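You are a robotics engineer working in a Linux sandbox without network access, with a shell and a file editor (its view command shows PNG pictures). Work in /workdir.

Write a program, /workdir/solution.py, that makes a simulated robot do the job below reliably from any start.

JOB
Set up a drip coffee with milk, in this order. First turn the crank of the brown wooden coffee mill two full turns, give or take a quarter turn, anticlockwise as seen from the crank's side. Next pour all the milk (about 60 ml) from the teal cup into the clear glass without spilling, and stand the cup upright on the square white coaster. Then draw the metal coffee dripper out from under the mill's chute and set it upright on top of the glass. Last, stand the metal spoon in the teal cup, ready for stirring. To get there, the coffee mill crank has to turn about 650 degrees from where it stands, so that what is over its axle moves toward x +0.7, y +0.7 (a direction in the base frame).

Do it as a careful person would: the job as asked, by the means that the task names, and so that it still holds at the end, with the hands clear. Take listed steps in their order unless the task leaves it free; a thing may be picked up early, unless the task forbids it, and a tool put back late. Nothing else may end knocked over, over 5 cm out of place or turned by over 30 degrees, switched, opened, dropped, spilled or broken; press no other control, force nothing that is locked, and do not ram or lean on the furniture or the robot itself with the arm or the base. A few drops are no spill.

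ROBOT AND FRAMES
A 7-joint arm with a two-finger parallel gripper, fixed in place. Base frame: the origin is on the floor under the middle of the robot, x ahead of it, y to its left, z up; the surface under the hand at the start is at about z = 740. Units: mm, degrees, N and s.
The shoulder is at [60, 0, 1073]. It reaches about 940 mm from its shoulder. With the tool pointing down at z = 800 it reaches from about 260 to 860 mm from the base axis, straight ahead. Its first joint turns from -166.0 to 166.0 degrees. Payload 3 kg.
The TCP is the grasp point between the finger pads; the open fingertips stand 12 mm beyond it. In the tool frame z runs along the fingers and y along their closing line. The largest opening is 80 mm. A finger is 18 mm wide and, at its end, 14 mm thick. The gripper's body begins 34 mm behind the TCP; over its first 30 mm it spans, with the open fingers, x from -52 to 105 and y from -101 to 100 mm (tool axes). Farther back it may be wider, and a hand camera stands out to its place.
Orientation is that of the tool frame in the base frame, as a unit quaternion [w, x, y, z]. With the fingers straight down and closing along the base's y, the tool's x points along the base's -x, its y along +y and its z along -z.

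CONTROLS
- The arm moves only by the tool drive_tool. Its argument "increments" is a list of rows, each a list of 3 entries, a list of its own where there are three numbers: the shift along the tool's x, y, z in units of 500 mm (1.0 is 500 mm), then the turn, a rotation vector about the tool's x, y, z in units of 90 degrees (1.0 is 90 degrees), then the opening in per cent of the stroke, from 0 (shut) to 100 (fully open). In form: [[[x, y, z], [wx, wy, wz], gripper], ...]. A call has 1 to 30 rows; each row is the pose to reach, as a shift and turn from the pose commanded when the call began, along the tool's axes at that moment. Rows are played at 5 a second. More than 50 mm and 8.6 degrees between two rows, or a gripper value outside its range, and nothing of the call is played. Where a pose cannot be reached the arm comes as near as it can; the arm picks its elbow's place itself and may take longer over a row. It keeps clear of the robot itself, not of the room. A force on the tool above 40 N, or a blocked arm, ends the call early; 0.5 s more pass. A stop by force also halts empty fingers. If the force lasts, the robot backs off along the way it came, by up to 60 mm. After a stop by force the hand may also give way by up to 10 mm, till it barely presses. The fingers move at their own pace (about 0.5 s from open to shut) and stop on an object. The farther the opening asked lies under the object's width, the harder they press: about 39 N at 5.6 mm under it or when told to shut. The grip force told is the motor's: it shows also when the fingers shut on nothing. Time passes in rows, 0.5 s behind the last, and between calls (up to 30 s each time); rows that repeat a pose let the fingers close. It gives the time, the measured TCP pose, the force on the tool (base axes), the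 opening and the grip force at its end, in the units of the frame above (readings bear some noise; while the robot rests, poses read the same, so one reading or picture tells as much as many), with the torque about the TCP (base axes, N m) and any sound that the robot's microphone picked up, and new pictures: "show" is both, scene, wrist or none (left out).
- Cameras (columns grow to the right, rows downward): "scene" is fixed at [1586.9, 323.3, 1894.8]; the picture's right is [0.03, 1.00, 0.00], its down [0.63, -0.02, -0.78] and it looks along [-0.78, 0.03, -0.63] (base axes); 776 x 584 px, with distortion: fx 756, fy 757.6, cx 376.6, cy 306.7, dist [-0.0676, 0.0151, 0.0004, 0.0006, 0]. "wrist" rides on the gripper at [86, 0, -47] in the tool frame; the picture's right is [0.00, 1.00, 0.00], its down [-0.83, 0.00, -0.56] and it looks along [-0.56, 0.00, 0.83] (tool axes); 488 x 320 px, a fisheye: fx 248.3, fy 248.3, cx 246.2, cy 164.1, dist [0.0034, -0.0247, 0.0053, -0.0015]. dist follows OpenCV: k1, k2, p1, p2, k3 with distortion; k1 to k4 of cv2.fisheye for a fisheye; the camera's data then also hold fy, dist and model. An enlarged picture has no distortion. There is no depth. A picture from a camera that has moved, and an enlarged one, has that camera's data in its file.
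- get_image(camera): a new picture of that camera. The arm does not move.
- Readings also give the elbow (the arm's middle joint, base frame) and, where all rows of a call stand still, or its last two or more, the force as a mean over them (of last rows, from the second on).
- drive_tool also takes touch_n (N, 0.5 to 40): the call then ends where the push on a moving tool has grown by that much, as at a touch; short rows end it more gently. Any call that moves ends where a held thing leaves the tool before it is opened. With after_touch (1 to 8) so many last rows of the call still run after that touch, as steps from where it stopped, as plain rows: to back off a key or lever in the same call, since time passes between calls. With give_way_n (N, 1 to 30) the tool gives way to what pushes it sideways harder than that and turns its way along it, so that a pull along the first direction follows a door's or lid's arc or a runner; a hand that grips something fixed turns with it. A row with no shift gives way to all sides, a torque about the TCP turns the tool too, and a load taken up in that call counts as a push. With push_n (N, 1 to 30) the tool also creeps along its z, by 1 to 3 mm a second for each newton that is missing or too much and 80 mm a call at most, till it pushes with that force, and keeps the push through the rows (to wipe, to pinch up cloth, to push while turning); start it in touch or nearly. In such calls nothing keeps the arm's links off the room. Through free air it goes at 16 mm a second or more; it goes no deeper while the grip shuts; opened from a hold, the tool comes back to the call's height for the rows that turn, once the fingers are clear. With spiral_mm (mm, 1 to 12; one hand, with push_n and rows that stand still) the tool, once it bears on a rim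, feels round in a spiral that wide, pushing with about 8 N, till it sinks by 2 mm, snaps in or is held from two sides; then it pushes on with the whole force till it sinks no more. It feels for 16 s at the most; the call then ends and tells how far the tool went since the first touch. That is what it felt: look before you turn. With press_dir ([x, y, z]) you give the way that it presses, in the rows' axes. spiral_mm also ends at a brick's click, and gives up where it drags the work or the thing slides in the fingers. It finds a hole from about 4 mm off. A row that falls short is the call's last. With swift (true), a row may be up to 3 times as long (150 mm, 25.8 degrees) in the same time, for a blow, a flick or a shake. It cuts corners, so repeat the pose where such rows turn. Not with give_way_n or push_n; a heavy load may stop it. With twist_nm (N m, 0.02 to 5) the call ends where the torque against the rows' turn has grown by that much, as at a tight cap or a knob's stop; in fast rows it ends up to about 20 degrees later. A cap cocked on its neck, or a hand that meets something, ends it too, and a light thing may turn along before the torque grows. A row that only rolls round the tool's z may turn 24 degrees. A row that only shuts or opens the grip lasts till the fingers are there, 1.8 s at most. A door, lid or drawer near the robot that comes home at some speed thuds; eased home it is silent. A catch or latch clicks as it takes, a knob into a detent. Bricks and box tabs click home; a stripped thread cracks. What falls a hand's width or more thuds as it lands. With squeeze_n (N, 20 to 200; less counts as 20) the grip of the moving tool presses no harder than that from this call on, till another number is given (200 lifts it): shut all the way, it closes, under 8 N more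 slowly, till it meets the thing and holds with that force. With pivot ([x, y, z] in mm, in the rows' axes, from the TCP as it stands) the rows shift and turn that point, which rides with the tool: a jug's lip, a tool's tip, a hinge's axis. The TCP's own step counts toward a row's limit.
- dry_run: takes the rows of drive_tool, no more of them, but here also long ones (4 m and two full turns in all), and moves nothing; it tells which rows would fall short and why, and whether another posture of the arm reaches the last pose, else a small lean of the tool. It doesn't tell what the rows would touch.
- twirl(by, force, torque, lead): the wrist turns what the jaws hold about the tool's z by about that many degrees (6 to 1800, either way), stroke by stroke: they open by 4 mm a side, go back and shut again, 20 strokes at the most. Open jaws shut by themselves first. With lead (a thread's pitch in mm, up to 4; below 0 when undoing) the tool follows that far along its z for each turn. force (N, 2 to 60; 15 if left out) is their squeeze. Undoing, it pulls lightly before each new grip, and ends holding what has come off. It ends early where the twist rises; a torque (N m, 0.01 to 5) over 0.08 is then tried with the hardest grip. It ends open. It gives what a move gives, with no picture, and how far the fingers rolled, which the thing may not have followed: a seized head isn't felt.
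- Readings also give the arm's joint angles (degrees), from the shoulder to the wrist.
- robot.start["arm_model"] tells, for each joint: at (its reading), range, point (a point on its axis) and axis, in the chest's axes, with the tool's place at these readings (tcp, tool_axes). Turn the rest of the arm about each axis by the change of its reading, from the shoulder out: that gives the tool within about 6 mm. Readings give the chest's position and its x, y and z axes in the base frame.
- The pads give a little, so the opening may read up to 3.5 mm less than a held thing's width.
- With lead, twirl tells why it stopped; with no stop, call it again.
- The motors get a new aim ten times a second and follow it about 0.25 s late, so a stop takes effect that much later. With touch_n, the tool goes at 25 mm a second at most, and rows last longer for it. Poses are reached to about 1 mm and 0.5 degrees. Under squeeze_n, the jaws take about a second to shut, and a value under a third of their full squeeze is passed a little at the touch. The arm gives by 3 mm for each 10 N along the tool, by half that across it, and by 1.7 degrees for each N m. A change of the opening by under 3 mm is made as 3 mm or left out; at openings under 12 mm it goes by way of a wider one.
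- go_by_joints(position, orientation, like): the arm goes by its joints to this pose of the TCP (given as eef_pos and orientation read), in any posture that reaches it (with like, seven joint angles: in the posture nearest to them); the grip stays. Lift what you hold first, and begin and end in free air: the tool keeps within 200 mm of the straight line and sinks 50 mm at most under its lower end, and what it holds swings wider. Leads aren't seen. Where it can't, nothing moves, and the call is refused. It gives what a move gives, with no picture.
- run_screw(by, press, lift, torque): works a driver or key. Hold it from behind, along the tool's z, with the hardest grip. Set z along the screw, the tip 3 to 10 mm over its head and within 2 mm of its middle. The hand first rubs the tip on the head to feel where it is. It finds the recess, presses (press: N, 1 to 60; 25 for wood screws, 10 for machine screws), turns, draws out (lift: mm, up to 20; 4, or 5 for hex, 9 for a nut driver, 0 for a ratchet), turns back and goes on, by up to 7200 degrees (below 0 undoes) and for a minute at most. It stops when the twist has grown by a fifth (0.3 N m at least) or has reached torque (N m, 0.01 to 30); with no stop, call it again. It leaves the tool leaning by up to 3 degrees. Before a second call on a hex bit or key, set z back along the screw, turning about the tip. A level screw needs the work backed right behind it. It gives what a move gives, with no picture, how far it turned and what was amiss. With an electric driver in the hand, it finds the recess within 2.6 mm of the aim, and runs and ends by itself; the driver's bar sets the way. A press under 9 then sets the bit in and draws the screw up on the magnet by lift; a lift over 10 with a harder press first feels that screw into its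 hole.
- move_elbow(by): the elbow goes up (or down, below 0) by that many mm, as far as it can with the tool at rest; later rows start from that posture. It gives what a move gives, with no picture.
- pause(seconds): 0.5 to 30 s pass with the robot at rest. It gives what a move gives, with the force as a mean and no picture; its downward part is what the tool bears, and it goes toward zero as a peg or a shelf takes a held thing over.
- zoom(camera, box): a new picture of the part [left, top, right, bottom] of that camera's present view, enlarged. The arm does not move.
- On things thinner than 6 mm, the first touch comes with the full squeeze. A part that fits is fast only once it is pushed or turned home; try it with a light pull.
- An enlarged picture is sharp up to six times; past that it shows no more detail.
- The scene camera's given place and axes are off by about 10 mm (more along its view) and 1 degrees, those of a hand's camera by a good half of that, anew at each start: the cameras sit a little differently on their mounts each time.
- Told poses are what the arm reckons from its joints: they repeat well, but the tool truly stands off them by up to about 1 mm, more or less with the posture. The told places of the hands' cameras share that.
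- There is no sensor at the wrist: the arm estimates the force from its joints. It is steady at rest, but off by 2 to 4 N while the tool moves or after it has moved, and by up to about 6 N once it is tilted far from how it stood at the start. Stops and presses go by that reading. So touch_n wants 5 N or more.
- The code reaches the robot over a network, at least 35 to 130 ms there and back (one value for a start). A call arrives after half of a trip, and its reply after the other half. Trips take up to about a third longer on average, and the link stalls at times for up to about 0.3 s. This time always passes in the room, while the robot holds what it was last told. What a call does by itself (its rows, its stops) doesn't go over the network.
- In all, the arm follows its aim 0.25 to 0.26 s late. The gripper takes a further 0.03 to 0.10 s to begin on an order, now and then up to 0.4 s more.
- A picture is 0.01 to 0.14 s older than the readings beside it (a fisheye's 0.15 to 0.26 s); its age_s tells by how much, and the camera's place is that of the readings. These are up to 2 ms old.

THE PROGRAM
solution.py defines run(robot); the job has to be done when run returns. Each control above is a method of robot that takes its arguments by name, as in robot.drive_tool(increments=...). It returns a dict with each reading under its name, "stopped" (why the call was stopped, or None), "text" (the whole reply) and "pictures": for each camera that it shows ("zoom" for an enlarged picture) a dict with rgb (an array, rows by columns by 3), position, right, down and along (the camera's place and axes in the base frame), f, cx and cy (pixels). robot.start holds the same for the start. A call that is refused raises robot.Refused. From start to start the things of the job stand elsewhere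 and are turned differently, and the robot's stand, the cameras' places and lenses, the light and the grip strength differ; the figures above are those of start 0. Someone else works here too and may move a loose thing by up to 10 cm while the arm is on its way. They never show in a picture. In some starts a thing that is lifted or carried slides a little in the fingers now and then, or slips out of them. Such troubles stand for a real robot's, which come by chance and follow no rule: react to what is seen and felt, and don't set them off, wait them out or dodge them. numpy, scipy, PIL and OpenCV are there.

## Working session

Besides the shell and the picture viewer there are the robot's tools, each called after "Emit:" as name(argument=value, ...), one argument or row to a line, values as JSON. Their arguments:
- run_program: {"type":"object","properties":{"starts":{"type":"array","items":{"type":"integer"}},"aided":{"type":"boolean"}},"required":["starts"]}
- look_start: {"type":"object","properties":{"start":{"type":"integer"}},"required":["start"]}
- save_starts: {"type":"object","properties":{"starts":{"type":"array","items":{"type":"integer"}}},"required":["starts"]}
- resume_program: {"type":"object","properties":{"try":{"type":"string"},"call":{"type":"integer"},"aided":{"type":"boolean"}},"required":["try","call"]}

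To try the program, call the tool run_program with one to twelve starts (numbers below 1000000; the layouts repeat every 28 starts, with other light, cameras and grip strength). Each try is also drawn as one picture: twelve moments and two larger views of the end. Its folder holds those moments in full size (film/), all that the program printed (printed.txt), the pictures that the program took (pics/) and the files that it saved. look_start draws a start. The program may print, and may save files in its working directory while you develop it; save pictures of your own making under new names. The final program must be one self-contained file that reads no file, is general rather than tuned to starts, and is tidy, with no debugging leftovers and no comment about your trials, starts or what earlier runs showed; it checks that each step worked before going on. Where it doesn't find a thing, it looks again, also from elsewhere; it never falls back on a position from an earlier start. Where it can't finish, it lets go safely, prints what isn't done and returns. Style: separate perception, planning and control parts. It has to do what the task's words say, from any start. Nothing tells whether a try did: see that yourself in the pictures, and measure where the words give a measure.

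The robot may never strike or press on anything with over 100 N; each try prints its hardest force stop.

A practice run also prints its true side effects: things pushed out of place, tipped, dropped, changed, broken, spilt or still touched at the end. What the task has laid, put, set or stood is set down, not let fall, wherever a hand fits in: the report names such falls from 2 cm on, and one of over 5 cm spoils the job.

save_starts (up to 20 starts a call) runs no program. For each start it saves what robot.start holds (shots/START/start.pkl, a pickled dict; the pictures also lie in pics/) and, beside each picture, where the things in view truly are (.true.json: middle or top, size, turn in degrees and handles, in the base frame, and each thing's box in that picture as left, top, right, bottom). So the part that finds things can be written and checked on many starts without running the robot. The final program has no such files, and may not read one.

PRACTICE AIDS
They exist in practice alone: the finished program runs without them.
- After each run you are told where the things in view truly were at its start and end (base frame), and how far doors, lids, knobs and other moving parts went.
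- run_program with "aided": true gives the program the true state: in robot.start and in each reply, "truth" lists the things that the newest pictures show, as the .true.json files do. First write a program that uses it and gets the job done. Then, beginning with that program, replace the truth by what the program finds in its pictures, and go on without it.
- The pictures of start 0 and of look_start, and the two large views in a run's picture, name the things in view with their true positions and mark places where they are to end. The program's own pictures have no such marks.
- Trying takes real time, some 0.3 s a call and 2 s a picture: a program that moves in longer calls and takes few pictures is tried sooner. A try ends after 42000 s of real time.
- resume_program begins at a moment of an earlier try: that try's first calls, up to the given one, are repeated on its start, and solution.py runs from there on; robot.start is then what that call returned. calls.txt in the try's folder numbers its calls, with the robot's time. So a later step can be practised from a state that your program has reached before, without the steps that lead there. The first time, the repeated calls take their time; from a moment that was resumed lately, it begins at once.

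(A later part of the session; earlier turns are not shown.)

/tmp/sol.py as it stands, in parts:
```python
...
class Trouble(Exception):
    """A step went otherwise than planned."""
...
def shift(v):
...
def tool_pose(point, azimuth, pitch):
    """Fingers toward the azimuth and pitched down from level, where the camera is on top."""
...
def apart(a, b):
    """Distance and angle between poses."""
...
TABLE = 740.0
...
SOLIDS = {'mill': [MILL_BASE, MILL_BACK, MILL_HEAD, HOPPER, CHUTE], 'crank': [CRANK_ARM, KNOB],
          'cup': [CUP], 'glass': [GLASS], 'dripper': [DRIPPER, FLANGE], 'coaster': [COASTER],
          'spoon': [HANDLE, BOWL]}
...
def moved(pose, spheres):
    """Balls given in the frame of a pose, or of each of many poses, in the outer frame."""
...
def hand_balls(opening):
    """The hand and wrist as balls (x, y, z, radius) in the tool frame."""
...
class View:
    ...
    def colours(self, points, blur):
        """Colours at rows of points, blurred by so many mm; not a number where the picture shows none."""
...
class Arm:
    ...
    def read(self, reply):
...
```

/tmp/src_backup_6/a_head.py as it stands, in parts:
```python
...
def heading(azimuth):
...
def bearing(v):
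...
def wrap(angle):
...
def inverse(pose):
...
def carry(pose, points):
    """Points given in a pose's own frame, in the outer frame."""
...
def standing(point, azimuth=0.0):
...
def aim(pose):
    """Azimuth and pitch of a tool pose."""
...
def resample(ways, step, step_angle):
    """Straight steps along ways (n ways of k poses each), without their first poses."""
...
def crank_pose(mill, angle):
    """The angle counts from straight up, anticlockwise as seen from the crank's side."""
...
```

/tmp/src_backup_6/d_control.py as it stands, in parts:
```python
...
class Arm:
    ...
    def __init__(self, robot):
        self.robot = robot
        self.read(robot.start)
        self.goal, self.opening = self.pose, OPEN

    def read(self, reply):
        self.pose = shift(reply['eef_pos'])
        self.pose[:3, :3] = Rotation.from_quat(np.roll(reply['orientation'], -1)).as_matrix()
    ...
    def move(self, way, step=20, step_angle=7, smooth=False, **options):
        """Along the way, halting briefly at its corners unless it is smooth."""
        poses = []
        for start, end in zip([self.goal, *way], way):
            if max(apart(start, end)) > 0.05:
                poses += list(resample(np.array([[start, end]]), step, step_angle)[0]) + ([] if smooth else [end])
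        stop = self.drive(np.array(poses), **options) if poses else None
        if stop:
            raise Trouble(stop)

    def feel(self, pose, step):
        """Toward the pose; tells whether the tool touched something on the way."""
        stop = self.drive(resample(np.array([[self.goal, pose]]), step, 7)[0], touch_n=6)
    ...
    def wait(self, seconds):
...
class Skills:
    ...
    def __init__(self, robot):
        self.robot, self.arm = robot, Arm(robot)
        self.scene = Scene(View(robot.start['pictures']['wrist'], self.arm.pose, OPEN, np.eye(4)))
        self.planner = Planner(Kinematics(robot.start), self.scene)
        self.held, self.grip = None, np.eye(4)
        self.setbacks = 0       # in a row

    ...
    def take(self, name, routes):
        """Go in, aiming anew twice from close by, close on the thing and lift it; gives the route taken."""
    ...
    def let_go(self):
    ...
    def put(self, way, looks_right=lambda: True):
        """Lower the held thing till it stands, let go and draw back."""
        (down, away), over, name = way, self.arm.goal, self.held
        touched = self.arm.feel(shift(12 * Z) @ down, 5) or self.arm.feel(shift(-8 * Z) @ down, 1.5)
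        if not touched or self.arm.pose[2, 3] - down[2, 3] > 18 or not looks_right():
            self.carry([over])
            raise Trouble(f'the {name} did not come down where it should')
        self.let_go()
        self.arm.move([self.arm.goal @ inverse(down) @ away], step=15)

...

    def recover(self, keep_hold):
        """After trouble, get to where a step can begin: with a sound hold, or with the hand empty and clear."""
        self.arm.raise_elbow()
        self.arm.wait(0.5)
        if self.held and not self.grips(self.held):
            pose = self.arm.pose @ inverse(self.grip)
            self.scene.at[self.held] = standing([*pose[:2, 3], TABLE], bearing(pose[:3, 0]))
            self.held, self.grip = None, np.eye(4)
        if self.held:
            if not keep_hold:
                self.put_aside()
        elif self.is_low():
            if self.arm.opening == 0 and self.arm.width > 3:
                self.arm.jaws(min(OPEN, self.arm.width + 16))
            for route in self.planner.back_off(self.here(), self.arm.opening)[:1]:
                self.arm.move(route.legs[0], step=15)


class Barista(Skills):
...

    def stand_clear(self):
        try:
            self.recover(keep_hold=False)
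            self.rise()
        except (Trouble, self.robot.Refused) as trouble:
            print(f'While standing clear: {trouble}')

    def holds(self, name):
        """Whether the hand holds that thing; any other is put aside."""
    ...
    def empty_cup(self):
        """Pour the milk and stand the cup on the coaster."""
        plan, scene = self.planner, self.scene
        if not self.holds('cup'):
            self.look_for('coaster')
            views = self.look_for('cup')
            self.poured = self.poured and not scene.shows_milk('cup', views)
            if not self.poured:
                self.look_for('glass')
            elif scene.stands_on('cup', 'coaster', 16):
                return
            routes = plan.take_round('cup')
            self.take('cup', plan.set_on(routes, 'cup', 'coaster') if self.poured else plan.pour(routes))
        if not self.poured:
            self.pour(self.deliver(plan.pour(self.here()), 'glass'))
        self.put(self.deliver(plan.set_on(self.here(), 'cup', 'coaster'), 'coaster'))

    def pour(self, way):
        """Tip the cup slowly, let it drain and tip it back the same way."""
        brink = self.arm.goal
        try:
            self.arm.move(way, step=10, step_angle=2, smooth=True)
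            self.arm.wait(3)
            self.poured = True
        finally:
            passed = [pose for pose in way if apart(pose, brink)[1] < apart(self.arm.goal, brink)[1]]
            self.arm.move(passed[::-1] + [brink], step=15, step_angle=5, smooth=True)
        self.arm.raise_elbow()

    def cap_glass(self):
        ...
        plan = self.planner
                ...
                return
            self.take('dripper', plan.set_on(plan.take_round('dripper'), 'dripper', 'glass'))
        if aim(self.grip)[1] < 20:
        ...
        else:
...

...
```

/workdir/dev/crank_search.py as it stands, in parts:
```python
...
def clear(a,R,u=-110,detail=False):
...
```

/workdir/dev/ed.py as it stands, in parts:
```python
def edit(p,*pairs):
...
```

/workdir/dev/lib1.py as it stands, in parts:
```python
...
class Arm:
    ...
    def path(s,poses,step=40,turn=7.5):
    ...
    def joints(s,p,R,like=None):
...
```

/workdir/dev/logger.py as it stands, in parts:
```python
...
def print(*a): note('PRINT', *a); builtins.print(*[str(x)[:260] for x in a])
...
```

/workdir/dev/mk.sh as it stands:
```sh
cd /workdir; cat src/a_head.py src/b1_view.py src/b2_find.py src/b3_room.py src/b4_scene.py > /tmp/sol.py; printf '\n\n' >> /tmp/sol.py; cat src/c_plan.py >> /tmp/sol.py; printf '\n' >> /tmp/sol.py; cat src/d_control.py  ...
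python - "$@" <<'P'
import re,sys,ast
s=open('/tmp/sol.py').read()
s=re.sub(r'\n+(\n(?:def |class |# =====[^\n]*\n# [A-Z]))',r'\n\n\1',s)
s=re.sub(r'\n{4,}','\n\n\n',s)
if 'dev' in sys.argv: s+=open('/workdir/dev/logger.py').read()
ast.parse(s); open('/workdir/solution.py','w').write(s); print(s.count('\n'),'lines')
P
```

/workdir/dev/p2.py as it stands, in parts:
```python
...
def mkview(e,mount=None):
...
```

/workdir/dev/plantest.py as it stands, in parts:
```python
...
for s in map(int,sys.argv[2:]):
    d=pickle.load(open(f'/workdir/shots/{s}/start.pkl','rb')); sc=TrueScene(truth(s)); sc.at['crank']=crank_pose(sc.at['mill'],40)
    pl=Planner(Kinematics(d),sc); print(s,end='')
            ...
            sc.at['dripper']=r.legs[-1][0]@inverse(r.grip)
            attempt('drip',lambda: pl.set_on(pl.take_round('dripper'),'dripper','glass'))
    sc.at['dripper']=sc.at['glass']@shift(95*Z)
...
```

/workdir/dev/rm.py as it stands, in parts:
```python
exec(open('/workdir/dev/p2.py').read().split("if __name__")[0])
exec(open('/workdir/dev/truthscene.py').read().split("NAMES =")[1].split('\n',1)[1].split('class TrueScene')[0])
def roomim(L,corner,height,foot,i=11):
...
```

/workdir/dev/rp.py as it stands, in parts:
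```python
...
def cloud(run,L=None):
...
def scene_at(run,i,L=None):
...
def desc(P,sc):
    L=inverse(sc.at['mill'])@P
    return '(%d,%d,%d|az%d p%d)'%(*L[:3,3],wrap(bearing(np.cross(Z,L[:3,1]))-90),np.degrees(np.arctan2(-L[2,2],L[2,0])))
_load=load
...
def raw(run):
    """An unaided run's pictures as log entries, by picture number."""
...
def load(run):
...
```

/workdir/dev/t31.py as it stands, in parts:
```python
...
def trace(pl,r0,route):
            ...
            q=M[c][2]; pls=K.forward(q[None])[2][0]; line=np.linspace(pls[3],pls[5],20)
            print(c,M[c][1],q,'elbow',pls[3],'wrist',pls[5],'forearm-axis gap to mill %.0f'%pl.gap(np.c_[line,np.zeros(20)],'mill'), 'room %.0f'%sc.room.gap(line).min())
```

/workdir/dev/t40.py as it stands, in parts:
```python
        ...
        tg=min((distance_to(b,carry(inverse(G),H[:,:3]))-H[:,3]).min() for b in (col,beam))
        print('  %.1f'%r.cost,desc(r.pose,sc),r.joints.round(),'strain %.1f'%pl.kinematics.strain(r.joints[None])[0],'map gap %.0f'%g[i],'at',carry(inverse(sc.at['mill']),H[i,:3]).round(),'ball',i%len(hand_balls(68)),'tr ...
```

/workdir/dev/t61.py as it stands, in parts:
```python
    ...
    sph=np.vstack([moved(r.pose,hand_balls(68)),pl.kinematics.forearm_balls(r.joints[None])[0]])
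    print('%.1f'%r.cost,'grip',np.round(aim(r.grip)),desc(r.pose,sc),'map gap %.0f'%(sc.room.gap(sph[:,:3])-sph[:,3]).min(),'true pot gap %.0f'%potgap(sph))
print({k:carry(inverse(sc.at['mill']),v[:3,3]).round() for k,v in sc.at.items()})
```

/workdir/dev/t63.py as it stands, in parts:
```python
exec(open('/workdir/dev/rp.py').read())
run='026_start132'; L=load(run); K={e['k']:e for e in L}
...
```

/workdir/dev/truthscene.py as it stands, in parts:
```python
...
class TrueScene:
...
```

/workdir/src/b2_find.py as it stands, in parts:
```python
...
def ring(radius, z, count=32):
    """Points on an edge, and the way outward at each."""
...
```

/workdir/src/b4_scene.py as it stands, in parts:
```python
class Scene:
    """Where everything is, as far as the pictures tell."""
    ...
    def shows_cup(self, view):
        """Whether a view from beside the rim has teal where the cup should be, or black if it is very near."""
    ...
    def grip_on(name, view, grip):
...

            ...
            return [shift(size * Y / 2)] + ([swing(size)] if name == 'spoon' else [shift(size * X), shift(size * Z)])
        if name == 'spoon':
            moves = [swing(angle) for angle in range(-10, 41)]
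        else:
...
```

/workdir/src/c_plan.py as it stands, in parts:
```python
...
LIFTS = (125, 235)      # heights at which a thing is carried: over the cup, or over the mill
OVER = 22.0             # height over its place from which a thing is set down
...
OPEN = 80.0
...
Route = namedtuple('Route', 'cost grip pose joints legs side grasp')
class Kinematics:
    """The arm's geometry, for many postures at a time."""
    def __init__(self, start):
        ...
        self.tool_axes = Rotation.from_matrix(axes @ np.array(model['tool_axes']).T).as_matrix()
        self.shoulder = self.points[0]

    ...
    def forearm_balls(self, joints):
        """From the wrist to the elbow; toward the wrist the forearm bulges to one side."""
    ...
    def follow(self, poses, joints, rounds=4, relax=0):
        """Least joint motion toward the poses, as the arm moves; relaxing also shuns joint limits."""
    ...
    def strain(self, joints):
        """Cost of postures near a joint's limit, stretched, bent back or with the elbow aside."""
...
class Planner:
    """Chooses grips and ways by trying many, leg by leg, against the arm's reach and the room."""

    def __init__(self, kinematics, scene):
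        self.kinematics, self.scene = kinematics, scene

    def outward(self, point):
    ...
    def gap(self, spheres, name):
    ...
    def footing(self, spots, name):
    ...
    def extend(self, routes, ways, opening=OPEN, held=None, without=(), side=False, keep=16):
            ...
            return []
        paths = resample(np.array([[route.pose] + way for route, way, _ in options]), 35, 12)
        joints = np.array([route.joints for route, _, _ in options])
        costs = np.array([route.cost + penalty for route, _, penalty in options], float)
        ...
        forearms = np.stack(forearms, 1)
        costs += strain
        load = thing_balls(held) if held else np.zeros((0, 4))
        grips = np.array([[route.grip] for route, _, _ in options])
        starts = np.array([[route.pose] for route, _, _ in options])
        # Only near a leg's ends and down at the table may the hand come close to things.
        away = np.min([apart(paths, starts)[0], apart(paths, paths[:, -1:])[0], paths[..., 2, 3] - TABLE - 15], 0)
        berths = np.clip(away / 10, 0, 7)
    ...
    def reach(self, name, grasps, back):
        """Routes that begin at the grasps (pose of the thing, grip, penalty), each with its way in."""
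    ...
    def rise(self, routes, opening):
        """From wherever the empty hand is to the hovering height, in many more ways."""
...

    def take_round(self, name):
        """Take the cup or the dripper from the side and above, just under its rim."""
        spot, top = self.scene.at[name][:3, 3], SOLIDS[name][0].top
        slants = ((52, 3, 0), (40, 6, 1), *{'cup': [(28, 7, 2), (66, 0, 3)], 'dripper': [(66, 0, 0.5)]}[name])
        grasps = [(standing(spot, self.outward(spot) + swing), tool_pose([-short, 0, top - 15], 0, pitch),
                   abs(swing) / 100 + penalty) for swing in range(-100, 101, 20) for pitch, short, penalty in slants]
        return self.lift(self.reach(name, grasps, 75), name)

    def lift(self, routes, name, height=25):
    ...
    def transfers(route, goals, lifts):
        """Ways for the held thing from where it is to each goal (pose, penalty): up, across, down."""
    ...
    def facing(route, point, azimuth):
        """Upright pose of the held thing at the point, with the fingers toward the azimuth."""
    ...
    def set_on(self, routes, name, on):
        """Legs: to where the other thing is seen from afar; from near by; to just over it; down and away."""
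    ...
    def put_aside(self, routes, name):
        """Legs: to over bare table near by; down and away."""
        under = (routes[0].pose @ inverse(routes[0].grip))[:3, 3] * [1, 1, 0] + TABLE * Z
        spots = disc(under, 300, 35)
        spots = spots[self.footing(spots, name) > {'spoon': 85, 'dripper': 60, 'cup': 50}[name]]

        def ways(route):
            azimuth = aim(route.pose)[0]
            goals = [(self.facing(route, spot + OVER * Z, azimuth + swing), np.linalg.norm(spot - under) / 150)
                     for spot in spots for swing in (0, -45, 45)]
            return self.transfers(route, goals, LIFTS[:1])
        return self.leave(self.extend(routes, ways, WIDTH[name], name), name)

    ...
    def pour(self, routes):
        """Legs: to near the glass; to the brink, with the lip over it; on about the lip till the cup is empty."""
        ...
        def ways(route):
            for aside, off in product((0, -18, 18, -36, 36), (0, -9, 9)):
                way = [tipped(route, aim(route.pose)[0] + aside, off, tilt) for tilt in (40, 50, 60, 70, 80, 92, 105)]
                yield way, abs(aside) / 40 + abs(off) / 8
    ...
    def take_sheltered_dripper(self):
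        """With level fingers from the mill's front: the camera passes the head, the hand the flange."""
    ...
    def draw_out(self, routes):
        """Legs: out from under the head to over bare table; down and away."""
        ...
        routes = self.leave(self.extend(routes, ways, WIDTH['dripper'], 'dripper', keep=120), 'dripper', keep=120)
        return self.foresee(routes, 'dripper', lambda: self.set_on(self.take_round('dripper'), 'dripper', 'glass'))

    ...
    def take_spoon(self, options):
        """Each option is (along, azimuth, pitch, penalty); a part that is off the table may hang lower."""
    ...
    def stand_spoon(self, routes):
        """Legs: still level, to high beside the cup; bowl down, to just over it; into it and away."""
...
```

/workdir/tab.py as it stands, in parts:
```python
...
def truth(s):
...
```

```bash
cd /workdir; cat > dev/t64.py <<'E'
# cup plans, with the cup or the glass displaced at random
import os,sys,time,pickle; sys.path.insert(0,'/workdir')
from tab import truth
src=open('/workdir/src/c_plan.py').read().replace("[(28, 7, 2), (66, 0, 3)]","EXTRA")
exec(open('/workdir/src/a_head.py').read()); exec(src); exec(open('/workdir/dev/truthscene.py').read())
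for s in map(int,sys.argv[1:]):
    rng=np.random.default_rng(s); d=pickle.load(open(f'/workdir/shots/{s}/start.pkl','rb')); print(s,end=': ')
    for who in (None,'cup','glass'):
        sc=TrueScene(truth(s)); sc.at['crank']=crank_pose(sc.at['mill'],33); pl=Planner(Kinematics(d),sc)
        if who:
            for _ in range(200):
                p=sc.at[who][:3,3]+rng.uniform(50,100)*heading(rng.uniform(0,360))
                if pl.footing(p[None],who)[0]>55: break
            sc.at[who]=standing(p)
        EXTRA=[(28,7,2)]; t=time.time(); rs=pl.pour(pl.take_round('cup')); c=rs[0].cost if rs else np.inf
        print(who or '', carry(inverse(sc.at['mill']),sc.at[who or 'glass'][:3,3])[:2].round(),'%.1f'%c,'p%d'%round(aim(rs[0].grip)[1]) if rs else '',end=' ')
        if rs:
            r=rs[0]; q=r.joints[None]
            for P in resample(np.array([r.legs[-1][::-1]+[r.legs[-2][-1]]]),20,6)[0]: q,_=pl.kinematics.follow(P[None],q)
            r2=pl.set_on([Route(0,r.grip,r.legs[-2][-1],q[0],[],None,None)],'cup','coaster'); print('co %.1f'%(r2[0].cost if r2 else np.inf),end=' ')
        if c>15:
            EXTRA=[(66,0,0.5)]; rs=pl.pour(pl.take_round('cup')); print('[with66 %.1f]'%(rs[0].cost if rs else np.inf),end=' ')
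        print('|',end=' ',flush=True)
    print()
E
export OMP_NUM_THREADS=1 OPENBLAS_NUM_THREADS=1; (timeout 570 python dev/t64.py $(seq 0 2 27) > /tmp/o1 2>&1 &  timeout 570 python dev/t64.py $(seq 1 2 27) > /tmp/o2 2>&1; wait); cat /tmp/o1 /tmp/o2
```

```text
0:  [267. -22.] 5.7 p52 co 2.6 | cup [127. -39.] 6.3 p52 co 2.6 | glass [205. -41.] 5.8 p52 co 2.6 | 
2:  [198.  88.] 7.5 p52 co 2.7 | cup [357.  82.] 7.4 p52 co 2.7 | glass [217. 177.] 5.8 p52 co 2.7 | 
4:  [210. 202.] 12.2 p52 co 4.7 | cup [282.  72.] 11.8 p52 co 4.5 | glass [292. 156.] 5.2 p52 co 3.1 | 
6:  [238.  36.] 5.3 p52 co 2.6 | cup [306. -35.] 6.0 p52 co 2.5 | glass [157.  59.] 11.3 p40 co 2.9 | 
8:  [216.  97.] 5.3 p52 co 2.5 | cup [234. -37.] 5.4 p52 co 2.5 | glass [172.  63.] 7.0 p52 co 2.5 | 
10:  [142.   3.] 9.1 p52 co 2.5 | cup [195. 201.] 9.3 p40 co 2.6 | glass [225. -15.] 5.9 p52 co 2.3 | 
12:  [178.   6.] 7.4 p52 co 2.4 | cup [373.  -5.] 7.3 p52 co 2.4 | glass [158.  62.] 7.1 p52 co 2.4 | 
14:  [216. 106.] 5.3 p52 co 2.7 | cup [315.  48.] 5.3 p52 co 2.7 | glass [178.  33.] 6.0 p52 co 2.5 | 
16:  [195.  -8.] 7.3 p52 co 2.9 | cup [309.  61.] 8.0 p40 co 2.3 | glass [141.   1.] 17.4 p52 co 7.2 [with66 17.4] | 
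18:  [180.   9.] 6.0 p52 co 2.5 | cup [261.  87.] 6.2 p52 co 2.5 | glass [143. -82.] 7.9 p40 co 2.8 | 
20:  [311. 162.] 8.8 p28 co 26.6 | cup [203. 178.] 6.6 p52 co 4.9 | glass [246. 212.] 32.3 p28 co 26.8 [with66 14.3] | 
22:  [238. -16.] 5.4 p52 co 2.7 | cup [357. -23.] 5.6 p52 co 2.8 | glass [167.   5.] 7.4 p52 co 2.5 | 
24:  [315. 191.] 9.8 p28 co 17.0 | cup [159.  19.] 9.0 p28 co 17.0 | glass [397. 161.] 19.1 p40 co 2.5 [with66 19.1] | 
26:  [219. -43.] 5.4 p52 co 2.5 | cup [398.  77.] 5.4 p52 co 2.5 | glass [197.  35.] 6.8 p52 co 2.6 | 
1:  [135. -34.] 8.1 p40 co 2.4 | cup [326.  12.] 8.1 p40 co 2.5 | glass [169.  23.] 6.0 p52 co 2.7 | 
3:  [245.  46.] 5.1 p52 co 3.2 | cup [350.  76.] 5.8 p52 co 3.2 | glass [221. -41.] 5.3 p52 co 2.5 | 
5:  [195. -35.] 5.8 p52 co 2.7 | cup [353. 126.] 5.8 p52 co 2.7 | glass [229.  27.] 5.2 p52 co 2.8 | 
7:  [143. -38.] 10.1 p40 co 2.5 | cup [406.  50.] 10.4 p40 co 2.5 | glass [208. -38.] 5.9 p52 co 3.2 | 
9:  [235. 167.] 5.9 p52 co 2.8 | cup [375. -12.] 6.1 p52 co 2.7 | glass [188. 147.] 5.3 p52 co 2.9 | 
11:  [204. 140.] 5.0 p52 co 2.8 | cup [371. -20.] 5.1 p52 co 2.8 | glass [203. 193.] 6.8 p52 co 2.6 | 
13:  [205.  78.] 5.8 p52 co 2.6 | cup [308.  20.] 5.7 p52 co 2.6 | glass [254. 102.] 5.1 p52 co 4.7 | 
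15:  [188. -39.] 8.6 p52 co 2.5 | cup [161. 194.] 7.4 p52 co 2.9 | glass [247.   4.] 6.3 p52 co 2.4 | 
17:  [219.  78.] 5.3 p52 co 3.2 | cup [353. 112.] 5.2 p52 co 3.3 | glass [159.  74.] 12.8 p40 co 5.1 | 
19:  [246. 165.] 7.2 p52 co 2.5 | cup [239. -22.] 6.5 p52 co 2.6 | glass [282. 110.] 6.3 p52 co 2.8 | 
21:  [183. 134.] 5.3 p52 co 2.7 | cup [407.  86.] 5.2 p52 co 2.7 | glass [189. 205.] 8.4 p52 co 2.8 | 
23:  [309.  56.] 6.2 p52 co 3.0 | cup [167.   5.] 6.2 p52 co 3.0 | glass [391.  45.] 10.9 p40 co 2.7 | 
25:  [265.  11.] 5.1 p52 co 2.4 | cup [384.  58.] 5.2 p52 co 2.4 | glass [232.  56.] 5.1 p52 co 2.5 | 
27:  [217. -33.] 6.0 p52 co 2.6 | cup [272.  56.] 6.3 p52 co 2.6 | glass [164. -15.] 8.2 p40 co 2.4 | 
```

```bash
cd /workdir; cat > dev/t65.py <<'E'
import os,sys,time,pickle; sys.path.insert(0,'/workdir')
from tab import truth
src=open('/workdir/src/c_plan.py').read().replace("((52, 3, 0), (40, 6, 1), *{'cup': [(28, 7, 2), (66, 0, 3)], 'dripper': [(66, 0, 0.5)]}[name])","SLANTS")
exec(open('/workdir/src/a_head.py').read()); exec(src); exec(open('/workdir/dev/truthscene.py').read())
np.set_printoptions(suppress=True,linewidth=200)
def desc(P,sc):
    L=inverse(sc.at['mill'])@P
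    return '(%d,%d,%d|az%d p%d)'%(*L[:3,3],wrap(bearing(np.cross(Z,L[:3,1]))-90),np.degrees(np.arctan2(-L[2,2],L[2,0])))
_ext=Planner.extend; trace=[]
def ext(self,*a,**k):
    r=_ext(self,*a,**k); trace.append('%.1f'%(r[0].cost if r else -1)); return r
Planner.extend=ext
for s in map(int,sys.argv[1:]):
    d=pickle.load(open(f'/workdir/shots/{s}/start.pkl','rb')); sc=TrueScene(truth(s)); sc.at['crank']=crank_pose(sc.at['mill'],33); pl=Planner(Kinematics(d),sc)
    print(s,{k:carry(inverse(sc.at['mill']),v[:3,3])[:2].round() for k,v in sc.at.items()},'shoulder',carry(inverse(sc.at['mill']),pl.kinematics.shoulder).round())
    for SLANTS in ([(28,7,0)],[(34,7,0)],[(40,6,0)],[(52,3,0)]):
        trace.clear(); rs=pl.pour(pl.take_round('cup'))
        if not rs: print(SLANTS,'none'); continue
        r=rs[0]; q=r.joints[None]
        for P in resample(np.array([r.legs[-1][::-1]+[r.legs[-2][-1]]]),20,6)[0]: q,_=pl.kinematics.follow(P[None],q)
        r2=pl.set_on([Route(0,r.grip,r.legs[-2][-1],q[0],[],None,None)],'cup','coaster')[0]
        print(SLANTS,trace,desc(r.pose,sc),r.joints.round(),'->',*[desc(l[-1],sc) for l in r2.legs],r2.joints.round())
E
python dev/t65.py 20 24
```

```text
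20 {'cup': array([180., 112.]), 'glass': array([311., 162.]), 'coaster': array([414., 114.]), 'dripper': array([  0., -15.]), 'spoon': array([ 300., -114.]), 'mill': array([0., 0.]), 'crank': array([-0., -5.])} shoulder [ 103. -512.  333.]
[(28, 7, 0)] ['0.6', '1.1', '2.5', '6.8', '1.8', '3.8', '15.3', '26.6'] (323,158,150|az104 p136) [ 73.  54. -38. 108.  61. -17.  38.] -> (411,-3,210|az-1 p28) (412,46,209|az-1 p28) (414,106,111|az-1 p28) (413,62,127|az-1 p28) [ 19.  29.  -6. 118. 131.  38.  30.]
[(34, 7, 0)] ['0.7', '1.2', '2.6', '13.1', '1.9', '3.9', '14.0', '24.7'] (316,147,151|az57 p139) [ 65.  61. -42.  72.  -9.  77. 115.] -> (411,-3,210|az-1 p34) (412,46,209|az-1 p34) (414,106,111|az-1 p34) (413,65,131|az-1 p34) [ 24.  29. -10. 116. 125.  32.  39.]
[(40, 6, 0)] ['0.8', '1.3', '2.8', '13.0', '1.6', '2.5', '2.6', '6.4'] (299,158,150|az-90 p145) [ -16.   64.   49.   77.   13.   70. -132.] -> (301,86,210|az-76 p40) (350,98,209|az-76 p40) (408,112,111|az-76 p40) (371,103,136|az-76 p40) [ 32.  32.  -5. 109. -80.  40. -54.]
[(52, 3, 0)] ['0.8', '1.3', '2.7', '15.1', '2.6', '3.5', '3.6', '4.9'] (298,162,147|az-92 p157) [  -6.   72.   40.   55.   21.   92. -118.] -> (325,43,210|az-51 p52) (365,74,119|az-51 p52) (412,111,111|az-51 p52) (387,92,143|az-51 p52) [ 18.  29.  -1. 113. -81.  14. -80.]
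24 {'cup': array([136., -72.]), 'glass': array([315., 191.]), 'coaster': array([394.,  51.]), 'dripper': array([  0., -15.]), 'spoon': array([ 300., -115.]), 'mill': array([0., 0.]), 'crank': array([ 0., -5.])} shoulder [ 103. -563.  333.]
[(28, 7, 0)] ['0.8', '1.3', '2.9', '7.8', '1.6', '3.0', '5.6', '17.0'] (325,186,151|az82 p133) [ 75.  71. -60.  80.  14.  40.  99.] -> (393,-66,210|az0 p28) (393,-16,119|az0 p28) (393,43,111|az0 p28) (393,0,127|az0 p28) [ 28.  27. -14. 123. 133.  41.  31.]
[(34, 7, 0)] ['0.8', '1.3', '2.9', '9.3', '2.1', '2.7', '2.7', '2.9'] (304,178,151|az-88 p139) [  -2.   75.   48.   48.    5.   78. -126.] -> (280,21,210|az-75 p34) (329,33,119|az-75 p34) (387,48,111|az-75 p34) (346,38,131|az-75 p34) [ 35.  31.  -5. 114. -88.  45. -45.]
[(40, 6, 0)] ['0.9', '1.3', '2.9', '10.0', '1.8', '2.4', '2.5', '2.6'] (303,184,149|az-87 p148) [  -6.   83.   58.   46.    5.   78. -142.] -> (281,21,210|az-75 p40) (329,34,119|az-75 p40) (388,49,111|az-75 p40) (350,39,136|az-75 p40) [ 35.  30.  -7. 113. -81.  39. -52.]
[(52, 3, 0)] ['0.9', '1.4', '3.0', '20.1', '5.4', '6.0', '6.0', '6.1'] (299,185,147|az-113 p157) [ -16.   77.   59.   71.   15.   54. -123.] -> (282,71,210|az-100 p52) (331,62,119|az-100 p52) (390,51,111|az-100 p52) (360,56,143|az-100 p52) [ 28.  35.   3.  99. -51.  55. -61.]
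```

```bash
cd /workdir; cat > dev/t66.py <<'E'
exec(open('/workdir/dev/rp.py').read())
src=open('/workdir/src/c_plan.py').read().replace("((52, 3, 0), (40, 6, 1), *{'cup': [(28, 7, 2), (66, 0, 3)], 'dripper': [(66, 0, 0.5)]}[name])","SLANTS").replace("92, 105)","92, LAST)")
exec(src)
for run in sys.argv[1:]:
    L=load(run); n=cloud(run,L)[0]; sc,pl=scene_at(run,n,L); sc.at['crank']=crank_pose(sc.at['mill'],33); print(run)
    for SLANTS,LAST in (([(28,7,0)],105),([(40,6,0)],105),([(40,6,0)],96),([(52,3,0)],105),([(52,3,0)],96)):
        rs=pl.pour(pl.take_round('cup'))
        if not rs: print(SLANTS,'none'); continue
        r=rs[0]; q=r.joints[None]
        for P in resample(np.array([r.legs[-1][::-1]+[r.legs[-2][-1]]]),20,6)[0]: q,_=pl.kinematics.follow(P[None],q)
        r2=pl.set_on([Route(0,r.grip,r.legs[-2][-1],q[0],[],None,None)],'cup','coaster')[0]
        sph=np.vstack([moved(r.pose,hand_balls(68)),pl.kinematics.forearm_balls(r.joints[None])[0]+[0,0,0,6]])
        print('  ',SLANTS[0][0],LAST,'%.1f'%r.cost,desc(r.pose,sc),r.joints.round(),'strain %.1f'%pl.kinematics.strain(r.joints[None])[0],'gap %.0f'%(sc.room.gap(sph[:,:3])-sph[:,3]).min(),'mill %.0f'%pl.gap(sph,'mill'),'-> %.1f'%r2.cost,desc(r2.pose,sc),flush=True)
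E
export OMP_NUM_THREADS=1 OPENBLAS_NUM_THREADS=1; (timeout 570 python dev/t66.py 026_start132 021_start20 023_start48 > /tmp/o1 2>&1 &  timeout 570 python dev/t66.py 023_start24 024_start52 023_start4 024_start60 > /tmp/o2 2>&1; wait); cat /tmp/o1 /tmp/o2
```

```text
026_start132
   28 105 6.7 (320,163,150|az105 p136) [ 73.  54. -39. 108.  61. -17.  39.] strain 0.2 gap 56 mill 15 -> 23.3 (412,69,127|az0 p28)
   40 105 13.9 (296,163,150|az-89 p145) [ -17.   65.   51.   76.   11.   70. -131.] strain 0.0 gap 56 mill 220 -> 7.2 (370,109,136|az-75 p40)
   40 96 9.2 (328,169,149|az78 p136) [ 82.  63. -60.  98.   2.  34. 109.] strain 1.4 gap 28 mill 9 -> 16.5 (393,80,136|az-25 p40)
   52 105 26.5 (296,164,147|az-89 p157) [ -18.   79.   60.   64.    5.   82. -128.] strain 0.2 gap 12 mill 219 -> 5.2 (380,111,143|az-75 p52)
   52 96 10.8 (327,164,146|az83 p148) [ 77.  61. -52.  90. -18.  50. 107.] strain 0.8 gap 8 mill 7 -> 5.8 (380,111,143|az-75 p52)
021_start20
   28 105 6.8 (321,161,150|az105 p136) [ 73.  54. -38. 108.  61. -17.  38.] strain 0.3 gap 59 mill 15 -> 29.7 (412,67,127|az0 p28)
   40 105 13.8 (297,161,150|az-89 p145) [ -19.   67.   54.   77.    7.   69. -129.] strain 0.0 gap 53 mill 220 -> 7.2 (370,107,136|az-75 p40)
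   40 96 8.9 (327,158,149|az78 p136) [ 83.  60. -59. 101.  -1.  33. 111.] strain 2.0 gap 38 mill 8 -> 18.5 (393,78,136|az-25 p40)
   52 105 16.7 (296,156,147|az-91 p157) [  -8.   69.   40.   60.   22.   90. -119.] strain 0.0 gap 25 mill 216 -> 7.0 (380,110,143|az-75 p52)
   52 96 10.7 (328,162,146|az83 p148) [ 77.  61. -52.  90. -19.  50. 107.] strain 0.9 gap 9 mill 7 -> 5.8 (380,110,143|az-75 p52)
023_start48
   28 105 6.7 (323,158,150|az104 p136) [ 73.  54. -38. 108.  61. -17.  38.] strain 0.2 gap 56 mill 15 -> 27.9 (412,63,127|az-1 p28)
   40 105 14.1 (299,159,150|az-89 p145) [ -17.   65.   51.   77.   11.   70. -131.] strain 0.0 gap 58 mill 221 -> 7.1 (370,103,136|az-76 p40)
   40 96 8.8 (328,155,149|az78 p136) [ 82.  59. -58. 101.  -4.  33. 113.] strain 2.5 gap 36 mill 11 -> 19.0 (394,74,136|az-26 p40)
   52 105 21.9 (297,153,147|az-91 p157) [  -7.   69.   38.   60.   24.   90. -120.] strain 0.0 gap 21 mill 217 -> 5.2 (381,106,143|az-76 p52)
   52 96 11.8 (328,150,146|az83 p148) [ 78.  60. -53.  93. -19.  49. 108.] strain 1.0 gap 13 mill 4 -> 5.1 (381,106,143|az-76 p52)
023_start24
   28 105 9.2 (322,180,151|az82 p133) [ 77.  70. -60.  83.  13.  38.  99.] strain 0.2 gap 20 mill 7 -> 9.2 (394,3,127|az0 p28)
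   40 105 10.3 (302,187,149|az-86 p148) [  -6.   83.   58.   46.    5.   78. -142.] strain 0.4 gap 26 mill 235 -> 2.9 (350,62,136|az-99 p40)
   40 96 9.8 (296,185,148|az-80 p137) [  -9.   76.   57.   59.    2.   68. -144.] strain 0.0 gap 59 mill 233 -> 2.9 (350,62,136|az-99 p40)
   52 105 19.2 (300,194,147|az-111 p160) [ -17.   79.   61.   72.   19.   51. -144.] strain 0.2 gap -6 mill 224 -> 8.4 (361,60,143|az-99 p52)
   52 96 16.9 (294,195,145|az-105 p149) [ -16.   74.   58.   75.   16.   46. -142.] strain 0.0 gap 28 mill 222 -> 8.4 (361,60,143|az-99 p52)
024_start52
   28 105 8.6 (324,179,151|az82 p133) [ 77.  70. -60.  83.  13.  38.  99.] strain 0.2 gap 25 mill 7 -> 12.1 (395,2,127|az0 p28)
   40 105 9.9 (304,186,149|az-87 p148) [  -6.   83.   58.   46.    5.   78. -142.] strain 0.4 gap 26 mill 236 -> 2.6 (351,61,136|az-100 p40)
   40 96 9.4 (297,184,148|az-80 p137) [  -9.   76.   57.   59.    2.   68. -144.] strain 0.0 gap 55 mill 234 -> 2.6 (352,41,136|az-75 p40)
   52 105 23.4 (302,193,147|az-112 p160) [ -17.   79.   61.   72.   19.   51. -144.] strain 0.2 gap -14 mill 225 -> 7.4 (361,59,143|az-100 p52)
   52 96 14.2 (294,185,145|az-105 p149) [ -18.   73.   58.   79.   16.   45. -143.] strain 0.1 gap 18 mill 218 -> 4.9 (361,59,143|az-100 p52)
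023_start4
   28 105 15.1 (196,199,150|az-115 p136) [-147.   75.   69.  130.  -48.   13.  -92.] strain 3.2 gap 30 mill 102 -> 4.7 (224,43,127|az126 p28)
   40 105 15.8 (194,191,149|az-115 p148) [-150.   82.   72.  129.  -27.   21. -115.] strain 4.5 gap 40 mill 106 -> 4.7 (218,39,136|az126 p40)
   40 96 14.8 (188,193,148|az-109 p137) [-147.   72.   70.  131.  -30.   16. -112.] strain 3.5 gap 30 mill 103 -> 4.7 (218,39,136|az126 p40)
   52 105 17.5 (194,193,147|az-115 p160) [-147.   79.   71.  124.    3.   32. -141.] strain 3.9 gap 37 mill 113 -> 4.3 (193,44,143|az161 p52)
   52 96 17.0 (188,195,145|az-109 p149) [-145.   72.   71.  127.    1.   27. -139.] strain 3.4 gap 27 mill 112 -> 4.3 (193,44,143|az161 p52)
024_start60
   28 105 15.3 (195,201,150|az-114 p136) [-147.   75.   69.  130.  -48.   13.  -92.] strain 3.2 gap 30 mill 102 -> 4.7 (223,45,127|az126 p28)
   40 105 15.9 (193,193,149|az-114 p148) [-150.   82.   72.  130.  -27.   21. -115.] strain 4.5 gap 40 mill 106 -> 4.7 (217,41,136|az126 p40)
   40 96 14.9 (186,195,148|az-108 p137) [-147.   72.   70.  131.  -30.   16. -112.] strain 3.5 gap 30 mill 103 -> 4.7 (217,41,136|az126 p40)
   52 105 17.6 (192,195,147|az-114 p160) [-147.   79.   71.  124.    3.   32. -141.] strain 3.9 gap 37 mill 113 -> 5.0 (209,35,143|az126 p52)
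   52 96 17.1 (186,197,145|az-108 p149) [-145.   72.   71.  127.    1.   27. -139.] strain 3.4 gap 23 mill 112 -> 5.0 (209,35,143|az126 p52)
```

```bash
cd /workdir; cp /tmp/src_backup_6/c_plan.py src/c_plan.py; cat > /tmp/e1.py <<'E'
exec(open('/workdir/dev/ed.py').read())
edit('src/c_plan.py',
("""    def take_round(self, name):
        \"\"\"Take the cup or the dripper from the side and above, just under its rim.\"\"\"
        spot, top = self.scene.at[name][:3, 3], SOLIDS[name][0].top
        grasps = [(standing(spot, self.outward(spot) + swing), tool_pose([-short, 0, top - 15], 0, pitch),
                   abs(swing) / 100 + penalty)
                  for swing in range(-100, 101, 20) for pitch, short, penalty in ((52, 3, 0), (40, 6, 1), (66, 0, 0.5))]
        return self.lift(self.reach(name, grasps, 75), name)
""","""    def take_round(self, name, sequel):
        \"\"\"Take the cup or the dripper just under its rim and go on by the sequel, slant by slant till one is good.\"\"\"
        spot, top, routes = self.scene.at[name][:3, 3], SOLIDS[name][0].top, []
        for pitch, short, penalty in ((52, 3, 0), (40, 6, 1), (66, 0, 2)):
            grasps = [(standing(spot, self.outward(spot) + swing), tool_pose([-short, 0, top - 15], 0, pitch),
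                       abs(swing) / 100 + penalty) for swing in range(-100, 101, 20)]
            routes += sequel(self.lift(self.reach(name, grasps, 75), name))
            if any(route.cost < 6.5 + penalty for route in routes):
                break
        return sorted(routes, key=lambda route: route.cost)

    def take_onto(self, name, on):
        return self.take_round(name, lambda routes: self.set_on(routes, name, on))
"""),
("lambda: self.set_on(self.take_round('dripper'), 'dripper', 'glass'))","lambda: self.take_onto('dripper', 'glass'))"),
("""        spots = disc(under, 300, 35)
        spots = spots[self.footing(spots, name) > {'spoon': 85, 'dripper': 60, 'cup': 50}[name]]

        def ways(route):
            azimuth = aim(route.pose)[0]
            goals = [(self.facing(route, spot + OVER * Z, azimuth + swing), np.linalg.norm(spot - under) / 150)
                     for spot in spots for swing in (0, -45, 45)]
            return self.transfers(route, goals, LIFTS[:1])
""","""        length, room = {'spoon': (70, 20), 'dripper': (0, 60), 'cup': (0, 50)}[name]

        def ways(route):
            places = np.array([self.facing(route, spot, aim(route.pose)[0] + swing)
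                               for spot in disc(under, 300, 35) for swing in (0, -45, 45)])
            footing = self.footing(carry(places, np.outer(np.linspace(-length, length, 6), X)), name).min(1)
            goals = [(shift(OVER * Z) @ place, np.linalg.norm(place[:3, 3] - under) / 150)
                     for place in places[footing > room]]
            return self.transfers(route, goals, LIFTS[:1])
"""),
("""    def __init__(self, kinematics, scene):
        self.kinematics, self.scene = kinematics, scene
""","""    def __init__(self, kinematics, scene, snags):
        self.kinematics, self.scene, self.snags = kinematics, scene, snags
"""),
("""        costs += strain
""","""        costs += strain
        for snag in self.snags:
            length, angle = apart(paths, snag)
            costs += 10 * ((length < 30) & (angle < 15) & (apart(starts, snag)[1] + apart(starts, snag)[0] > 10)).any(1)
"""),
("""        starts = np.array([[route.pose] for route, _, _ in options])
        # Only""","""        # Only"""),
("""        paths = resample(np.array([[route.pose] + way for route, way, _ in options]), 35, 12)
""","""        starts = np.array([[route.pose] for route, _, _ in options])
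        paths = resample(np.array([[route.pose] + way for route, way, _ in options]), 35, 12)
"""))
E
python /tmp/e1.py; grep -n "snag" src/*.py
```

```text
src/c_plan.py:104:    def __init__(self, kinematics, scene, snags):
src/c_plan.py:105:        self.kinematics, self.scene, self.snags = kinematics, scene, snags
src/c_plan.py:153:        for snag in self.snags:
src/c_plan.py:154:            length, angle = apart(paths, snag)
src/c_plan.py:155:            costs += 10 * ((length < 30) & (angle < 15) & (apart(starts, snag)[1] + apart(starts, snag)[0] > 10)).any(1)
```

```bash
cd /workdir; cat > /tmp/e1.py <<'E'
exec(open('/workdir/dev/ed.py').read())
edit('src/c_plan.py',
("""            costs += 10 * ((length < 30) & (angle < 15) & (apart(starts, snag)[1] + apart(starts, snag)[0] > 10)).any(1)
""","""            costs += 5 * ((length < 30) & (angle < 15)).any(1)
"""),
("""    def __init__(self, kinematics, scene, snags):
        self.kinematics, self.scene, self.snags = kinematics, scene, snags
""","""    def __init__(self, kinematics, scene, snags=()):
        self.kinematics, self.scene, self.snags = kinematics, scene, snags
"""))
edit('src/b4_scene.py',
("""        if name == 'spoon':
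            moves = [swing""","""        if name == 'cup' and aim(grip)[1] > 60:     # too little of its rim is in view
            return grip
        if name == 'spoon':
            moves = [swing"""))
edit('src/d_control.py',
("""        self.goal, self.opening = self.pose, OPEN

""","""        self.goal, self.opening = self.pose, OPEN
        self.snags = []     # poses at which the arm was stopped

"""),
("""        if stop:
            raise Trouble(stop)

    def feel""","""        if stop:
            self.snags += [self.pose] * ('left' not in stop)
            raise Trouble(stop)

    def feel"""),
("Planner(Kinematics(robot.start), self.scene)","Planner(Kinematics(robot.start), self.scene, self.arm.snags)"),
("self.arm.feel(shift(-8 * Z) @ down, 1.5)","self.arm.feel(shift(-20 * Z) @ down, 1.5)"),
("""            routes = plan.take_round('cup')
            self.take('cup', plan.set_on(routes, 'cup', 'coaster') if self.poured else plan.pour(routes))
""","""            self.take('cup', plan.take_onto('cup', 'coaster') if self.poured else plan.take_round('cup', plan.pour))
"""),
("plan.set_on(plan.take_round('dripper'), 'dripper', 'glass')","plan.take_onto('dripper', 'glass')"),
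("""            self.arm.wait(3)
            self.poured = True
        finally:
""","""            self.arm.wait(3)
        finally:
            self.poured = apart(self.arm.goal, brink)[1] > 50
"""),
("""    def stand_clear(self):
        try:
            self.recover(keep_hold=False)
            self.rise()
        except (Trouble, self.robot.Refused) as trouble:
            print(f'While standing clear: {trouble}')
""","""    def stand_clear(self):
        \"\"\"Let go of what is still held, at worst straight down on what is under it, and draw back.\"\"\"
        for action in (lambda: self.recover(keep_hold=False), self.put_straight_down, self.rise):
            try:
                action()
            except (Trouble, self.robot.Refused) as trouble:
                print(f'While standing clear: {trouble}')
"""),
("""    def recover(self, keep_hold):""","""    def put_straight_down(self):
        if self.held and self.arm.feel(shift((TABLE - self.arm.goal[2, 3]) * Z) @ self.arm.goal, 3):
            self.let_go()
            self.recover(keep_hold=False)

    def recover(self, keep_hold):"""))
E
python /tmp/e1.py; sed -i "s/pl.pour(pl.take_round('cup'))/pl.take_round('cup',pl.pour)/g; s/pl.set_on(pl.take_round('dripper'),'dripper','glass')/pl.take_onto('dripper','glass')/g" dev/t27.py dev/plantest.py dev/t61.py; sh dev/mk.sh; python dev/lint.py
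export OMP_NUM_THREADS=1 OPENBLAS_NUM_THREADS=1; (timeout 570 python dev/t27.py 026_start132 021_start20 023_start48 023_start1 023_start19 023_start26 024_start12 024_start15 > /tmp/o1 2>&1 &  timeout 570 python dev/t27.py 023_start24 024_start52 023_start4 024_start60 026_start137 024_start16 024_start18 024_start78 > /tmp/o2 2>&1; wait); cat /tmp/o1 /tmp/o2
```

```text
1777 lines
unused def run
026_start132  knob 18.4(0s)  pour 14.9(3s)(296,163,150|az-89 p145)  coast 7.2(0s)  draw 14.4(4s)(179,-49,0)  spoon 3.6(1s)
021_start20  knob 13.7(0s)  pour 14.8(3s)(297,161,150|az-89 p145)  coast 7.2(0s)  draw 14.4(4s)(180,-49,0)  spoon 3.4(1s)
023_start48  knob 13.9(0s)  pour 15.1(3s)(299,159,150|az-89 p145)  coast 7.1(0s)  draw 14.4(3s)(180,-49,0)  spoon 3.2(1s)
023_start1  knob 14.5(0s)  pour 8.1(3s)(139,-20,149|az-172 p148)  coast 2.5(0s)  draw 19.9(12s)(-89,-127,0)  spoon 9.9(1s)
023_start19  knob 18.1(0s)  pour 13.1(3s)(235,152,144|az-82 p171)  coast 2.7(0s)  draw 15.2(4s)(149,-100,0)  spoon 13.2(1s)  park 15.4(15s)(317,-61,0) foot [93. 98. 85.]
023_start26  knob 17.8(0s)  pour 5.4(2s)(210,-50,147|az-52 p157)  coast 2.5(0s)  draw 13.5(2s)(150,-120,0)  spoon FAIL  park 26.8(5s)(318,-132,0) foot [30. 30. 22.]
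024_start12  knob 20.1(0s)  pour 8.2(4s)(180,20,147|az-165 p160)  coast 3.1(0s)  draw 14.1(2s)(150,-99,0)  spoon 45.7(1s)  park 13.0(6s)(388,-128,0) foot [25. 25. 31.]
024_start15  knob 18.4(0s)  pour 7.9(4s)(180,-49,144|az-28 p171)  coast 2.7(0s)  draw 13.8(2s)(120,-120,0)  spoon FAIL  park 15.1(4s)(333,-41,0) foot [128. 116.  47.]
023_start24  knob 18.9(0s)  pour 11.3(3s)(302,187,149|az-86 p148)  coast 2.9(0s)  draw 13.1(2s)(180,-49,0)  spoon 3.5(1s)
024_start52  knob 17.7(0s)  pour 10.9(3s)(304,186,149|az-87 p148)  coast 2.6(0s)  draw 13.1(2s)(179,-50,0)  spoon 5.7(1s)
023_start4  knob 18.0(0s)  pour 16.8(4s)(194,191,149|az-115 p148)  coast 4.7(0s)  draw 35.3(12s)(-90,-127,0)  spoon 9.5(1s)
024_start60  knob 20.5(0s)  pour 16.9(4s)(193,193,149|az-114 p148)  coast 4.7(0s)  draw 34.8(12s)(-90,-127,0)  spoon 9.6(1s)
026_start137  knob 20.0(0s)  pour 5.3(1s)(252,22,147|az-114 p157)  coast 2.5(0s)  draw 11.4(2s)(180,-50,0)  spoon 4.5(1s)
024_start16  knob 17.9(0s)  pour 7.7(4s)(192,-18,147|az-13 p157)  coast 3.0(0s)  draw 11.9(2s)(150,-100,0)  spoon FAIL  park 11.0(3s)(388,-129,0) foot [22. 25. 34.]
024_start18  knob 18.7(0s)  pour 6.4(1s)(173,21,147|az-141 p157)  coast 2.6(0s)  draw 15.6(3s)(150,-99,0)  spoon 31.8(1s)  park 11.0(6s)(353,-94,0) foot [34. 62. 55.]
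024_start78  knob 18.0(0s)  pour 5.4(2s)(226,-8,147|az-114 p157)  coast 2.7(0s)  draw 14.0(4s)(150,-100,0)  spoon FAIL  park 35.1(4s)(140,-130,0) foot [22. 25. 34.]
```

```bash
cd /workdir; cat > dev/t67.py <<'E'
# put aside from the poses just over the goals
exec(open('/workdir/dev/rp.py').read())
def here(r,leg=-2):
    P=r.legs[leg][-1]; q=r.joints[None]
    for p in resample(np.array([[r.pose,P]]),20,6)[0]: q,_=pl.kinematics.follow(p[None],q)
    return [Route(0,r.grip,P,q[0],[],None,None)]
def show(tag,f):
    t=time.time(); rs=f(); print(' ',tag,'%.1f%s(%.0fs)'%(rs[0].cost,desc(rs[0].legs[-1][0]@inverse(rs[0].grip),sc).split('|')[0]+')',time.time()-t) if rs else 'FAIL',end='',flush=True)
for run in sys.argv[1:]:
    L=load(run); n=cloud(run,L)[0]; sc,pl=scene_at(run,n,L); sc.at['crank']=crank_pose(sc.at['mill'],33); print(run,end='')
    r=pl.take_onto('cup','coaster')[0]; show('cup',lambda: pl.put_aside(here(r),'cup'))
    sc.at['cup']=sc.at['coaster']@shift(4*Z)
    r=pl.draw_out(pl.take_sheltered_dripper())[0]; sc.at['dripper']=r.legs[-1][0]@inverse(r.grip)
    r=pl.take_onto('dripper','glass')[0]; print(' dripper pitch %.0f'%aim(r.grip)[1],end=''); show('dripper',lambda: pl.put_aside(here(r),'dripper'))
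    sc.at['dripper']=sc.at['glass']@shift(95*Z); sc.at['spoon']=sc.at['mill']@standing([300,-110,0],0)
    for p in (52,88):
        rs=pl.stand_spoon(pl.take_spoon([(-60,0,p,0)]))
        if rs: show('spoon%d'%p,lambda: pl.put_aside(here(rs[0]),'spoon'))
    print()
E
export OMP_NUM_THREADS=1 OPENBLAS_NUM_THREADS=1; (timeout 570 python dev/t67.py 026_start137 026_start132 023_start1 023_start19 023_start26 024_start12 > /tmp/o1 2>&1 &  timeout 570 python dev/t67.py 023_start24 023_start4 024_start16 024_start18 024_start78 024_start15 > /tmp/o2 2>&1; wait); cat /tmp/o1 /tmp/o2
python - <<'E'
exec(open('/workdir/dev/rp.py').read())
run='026_start137'; L=load(run); R=raw(run); mount=L[-1]['mount']; sc=Scene(None); sc.at['cup']=standing([729,360,744])
print([sc.shows_cup(mkview(R[k],mount)) for k in (426,440)])
for run in ['024_start12','024_start15','024_start16','024_start18','024_start47','024_start52','024_start60','024_start78']:
    L=load(run); e=[e for e in L if e['held']=='spoon'][-1]; sc.at=dict(e['at']); v=mkview(e); a=sc.shows_cup(v)
    c=v.colours(carry(sc.at['cup'],ring(22,90)[0])[None],1)[0]; n=np.isfinite(c[:,0]).sum()
    b=[]
    for az in (0,90,180,270): sc.at['cup']=shift(90*heading(az))@e['at']['cup']; b.append(int(sc.shows_cup(v)))
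    print(run,a,n,b)
E
```

```text
026_start137  cup 2.2(218,172,0)(0s) dripper pitch 52  dripper 3.7(141,-59,0)(0s)  spoon52 7.3(280,-90,0)(0s)
026_start132  cup 2.5(389,-3,0)(0s) dripper pitch 52  dripper 2.3(260,67,0)(0s)  spoon52 6.5(333,-36,0)(0s)  spoon88 10.9(333,-36,0)(0s)
023_start1  cup 2.3(289,118,0)(0s) dripper pitch 52  dripper 2.3(233,18,0)(0s)  spoon88 10.7(323,78,0)(0s)
023_start19  cup 2.3(411,-20,0)(0s) dripper pitch 52  dripper 2.4(196,65,0)(0s)  spoon52 6.4(354,-52,0)(0s)  spoon88 10.2(319,96,0)(0s)
023_start26  cup 2.4(326,62,0)(0s) dripper pitch 52  dripper 2.7(369,6,0)(0s)
024_start12  cup 2.6(303,31,0)(0s) dripper pitch 40  dripper 2.3(278,-40,0)(0s)
023_start24  cup 2.3(320,-20,0)(0s) dripper pitch 52  dripper 2.6(215,93,0)(0s)  spoon52 5.9(337,-27,0)(0s)  spoon88 10.4(314,-2,0)(0s)
023_start4  cup 2.3(282,-36,0)(0s) dripper pitch 52  dripper 3.6(357,101,0)(0s)  spoon88 10.7(337,40,0)(0s)
024_start16  cup 2.3(319,109,0)(0s) dripper pitch 52  dripper 2.3(319,-30,0)(0s)
024_start18  cup 2.2(308,138,0)(0s) dripper pitch 52  dripper 2.3(278,-38,0)(0s)
024_start78  cup 3.2(382,-12,0)(0s) dripper pitch 52  dripper 2.6(336,-12,0)(0s)
024_start15  cup 2.3(224,98,0)(0s) dripper pitch 52  dripper 2.2(285,12,0)(0s)
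[np.True_, np.True_]
024_start12 True 32 [0, 0, 1, 0]
024_start15 True 32 [1, 0, 1, 0]
024_start16 True 32 [0, 1, 0, 1]
024_start18 True 32 [0, 1, 0, 1]
024_start47 True 32 [0, 0, 0, 0]
024_start52 True 32 [0, 0, 0, 1]
024_start60 True 28 [1, 1, 1, 1]
024_start78 True 32 [0, 0, 0, 0]
```

```bash
cd /workdir; sh dev/mk.sh; python dev/lint.py; cp -r src /tmp/src_backup_7; md5sum solution.py
```

```text
1777 lines
unused def run
62fbdb991802e35970cfaf8c3416ea05  solution.py
```

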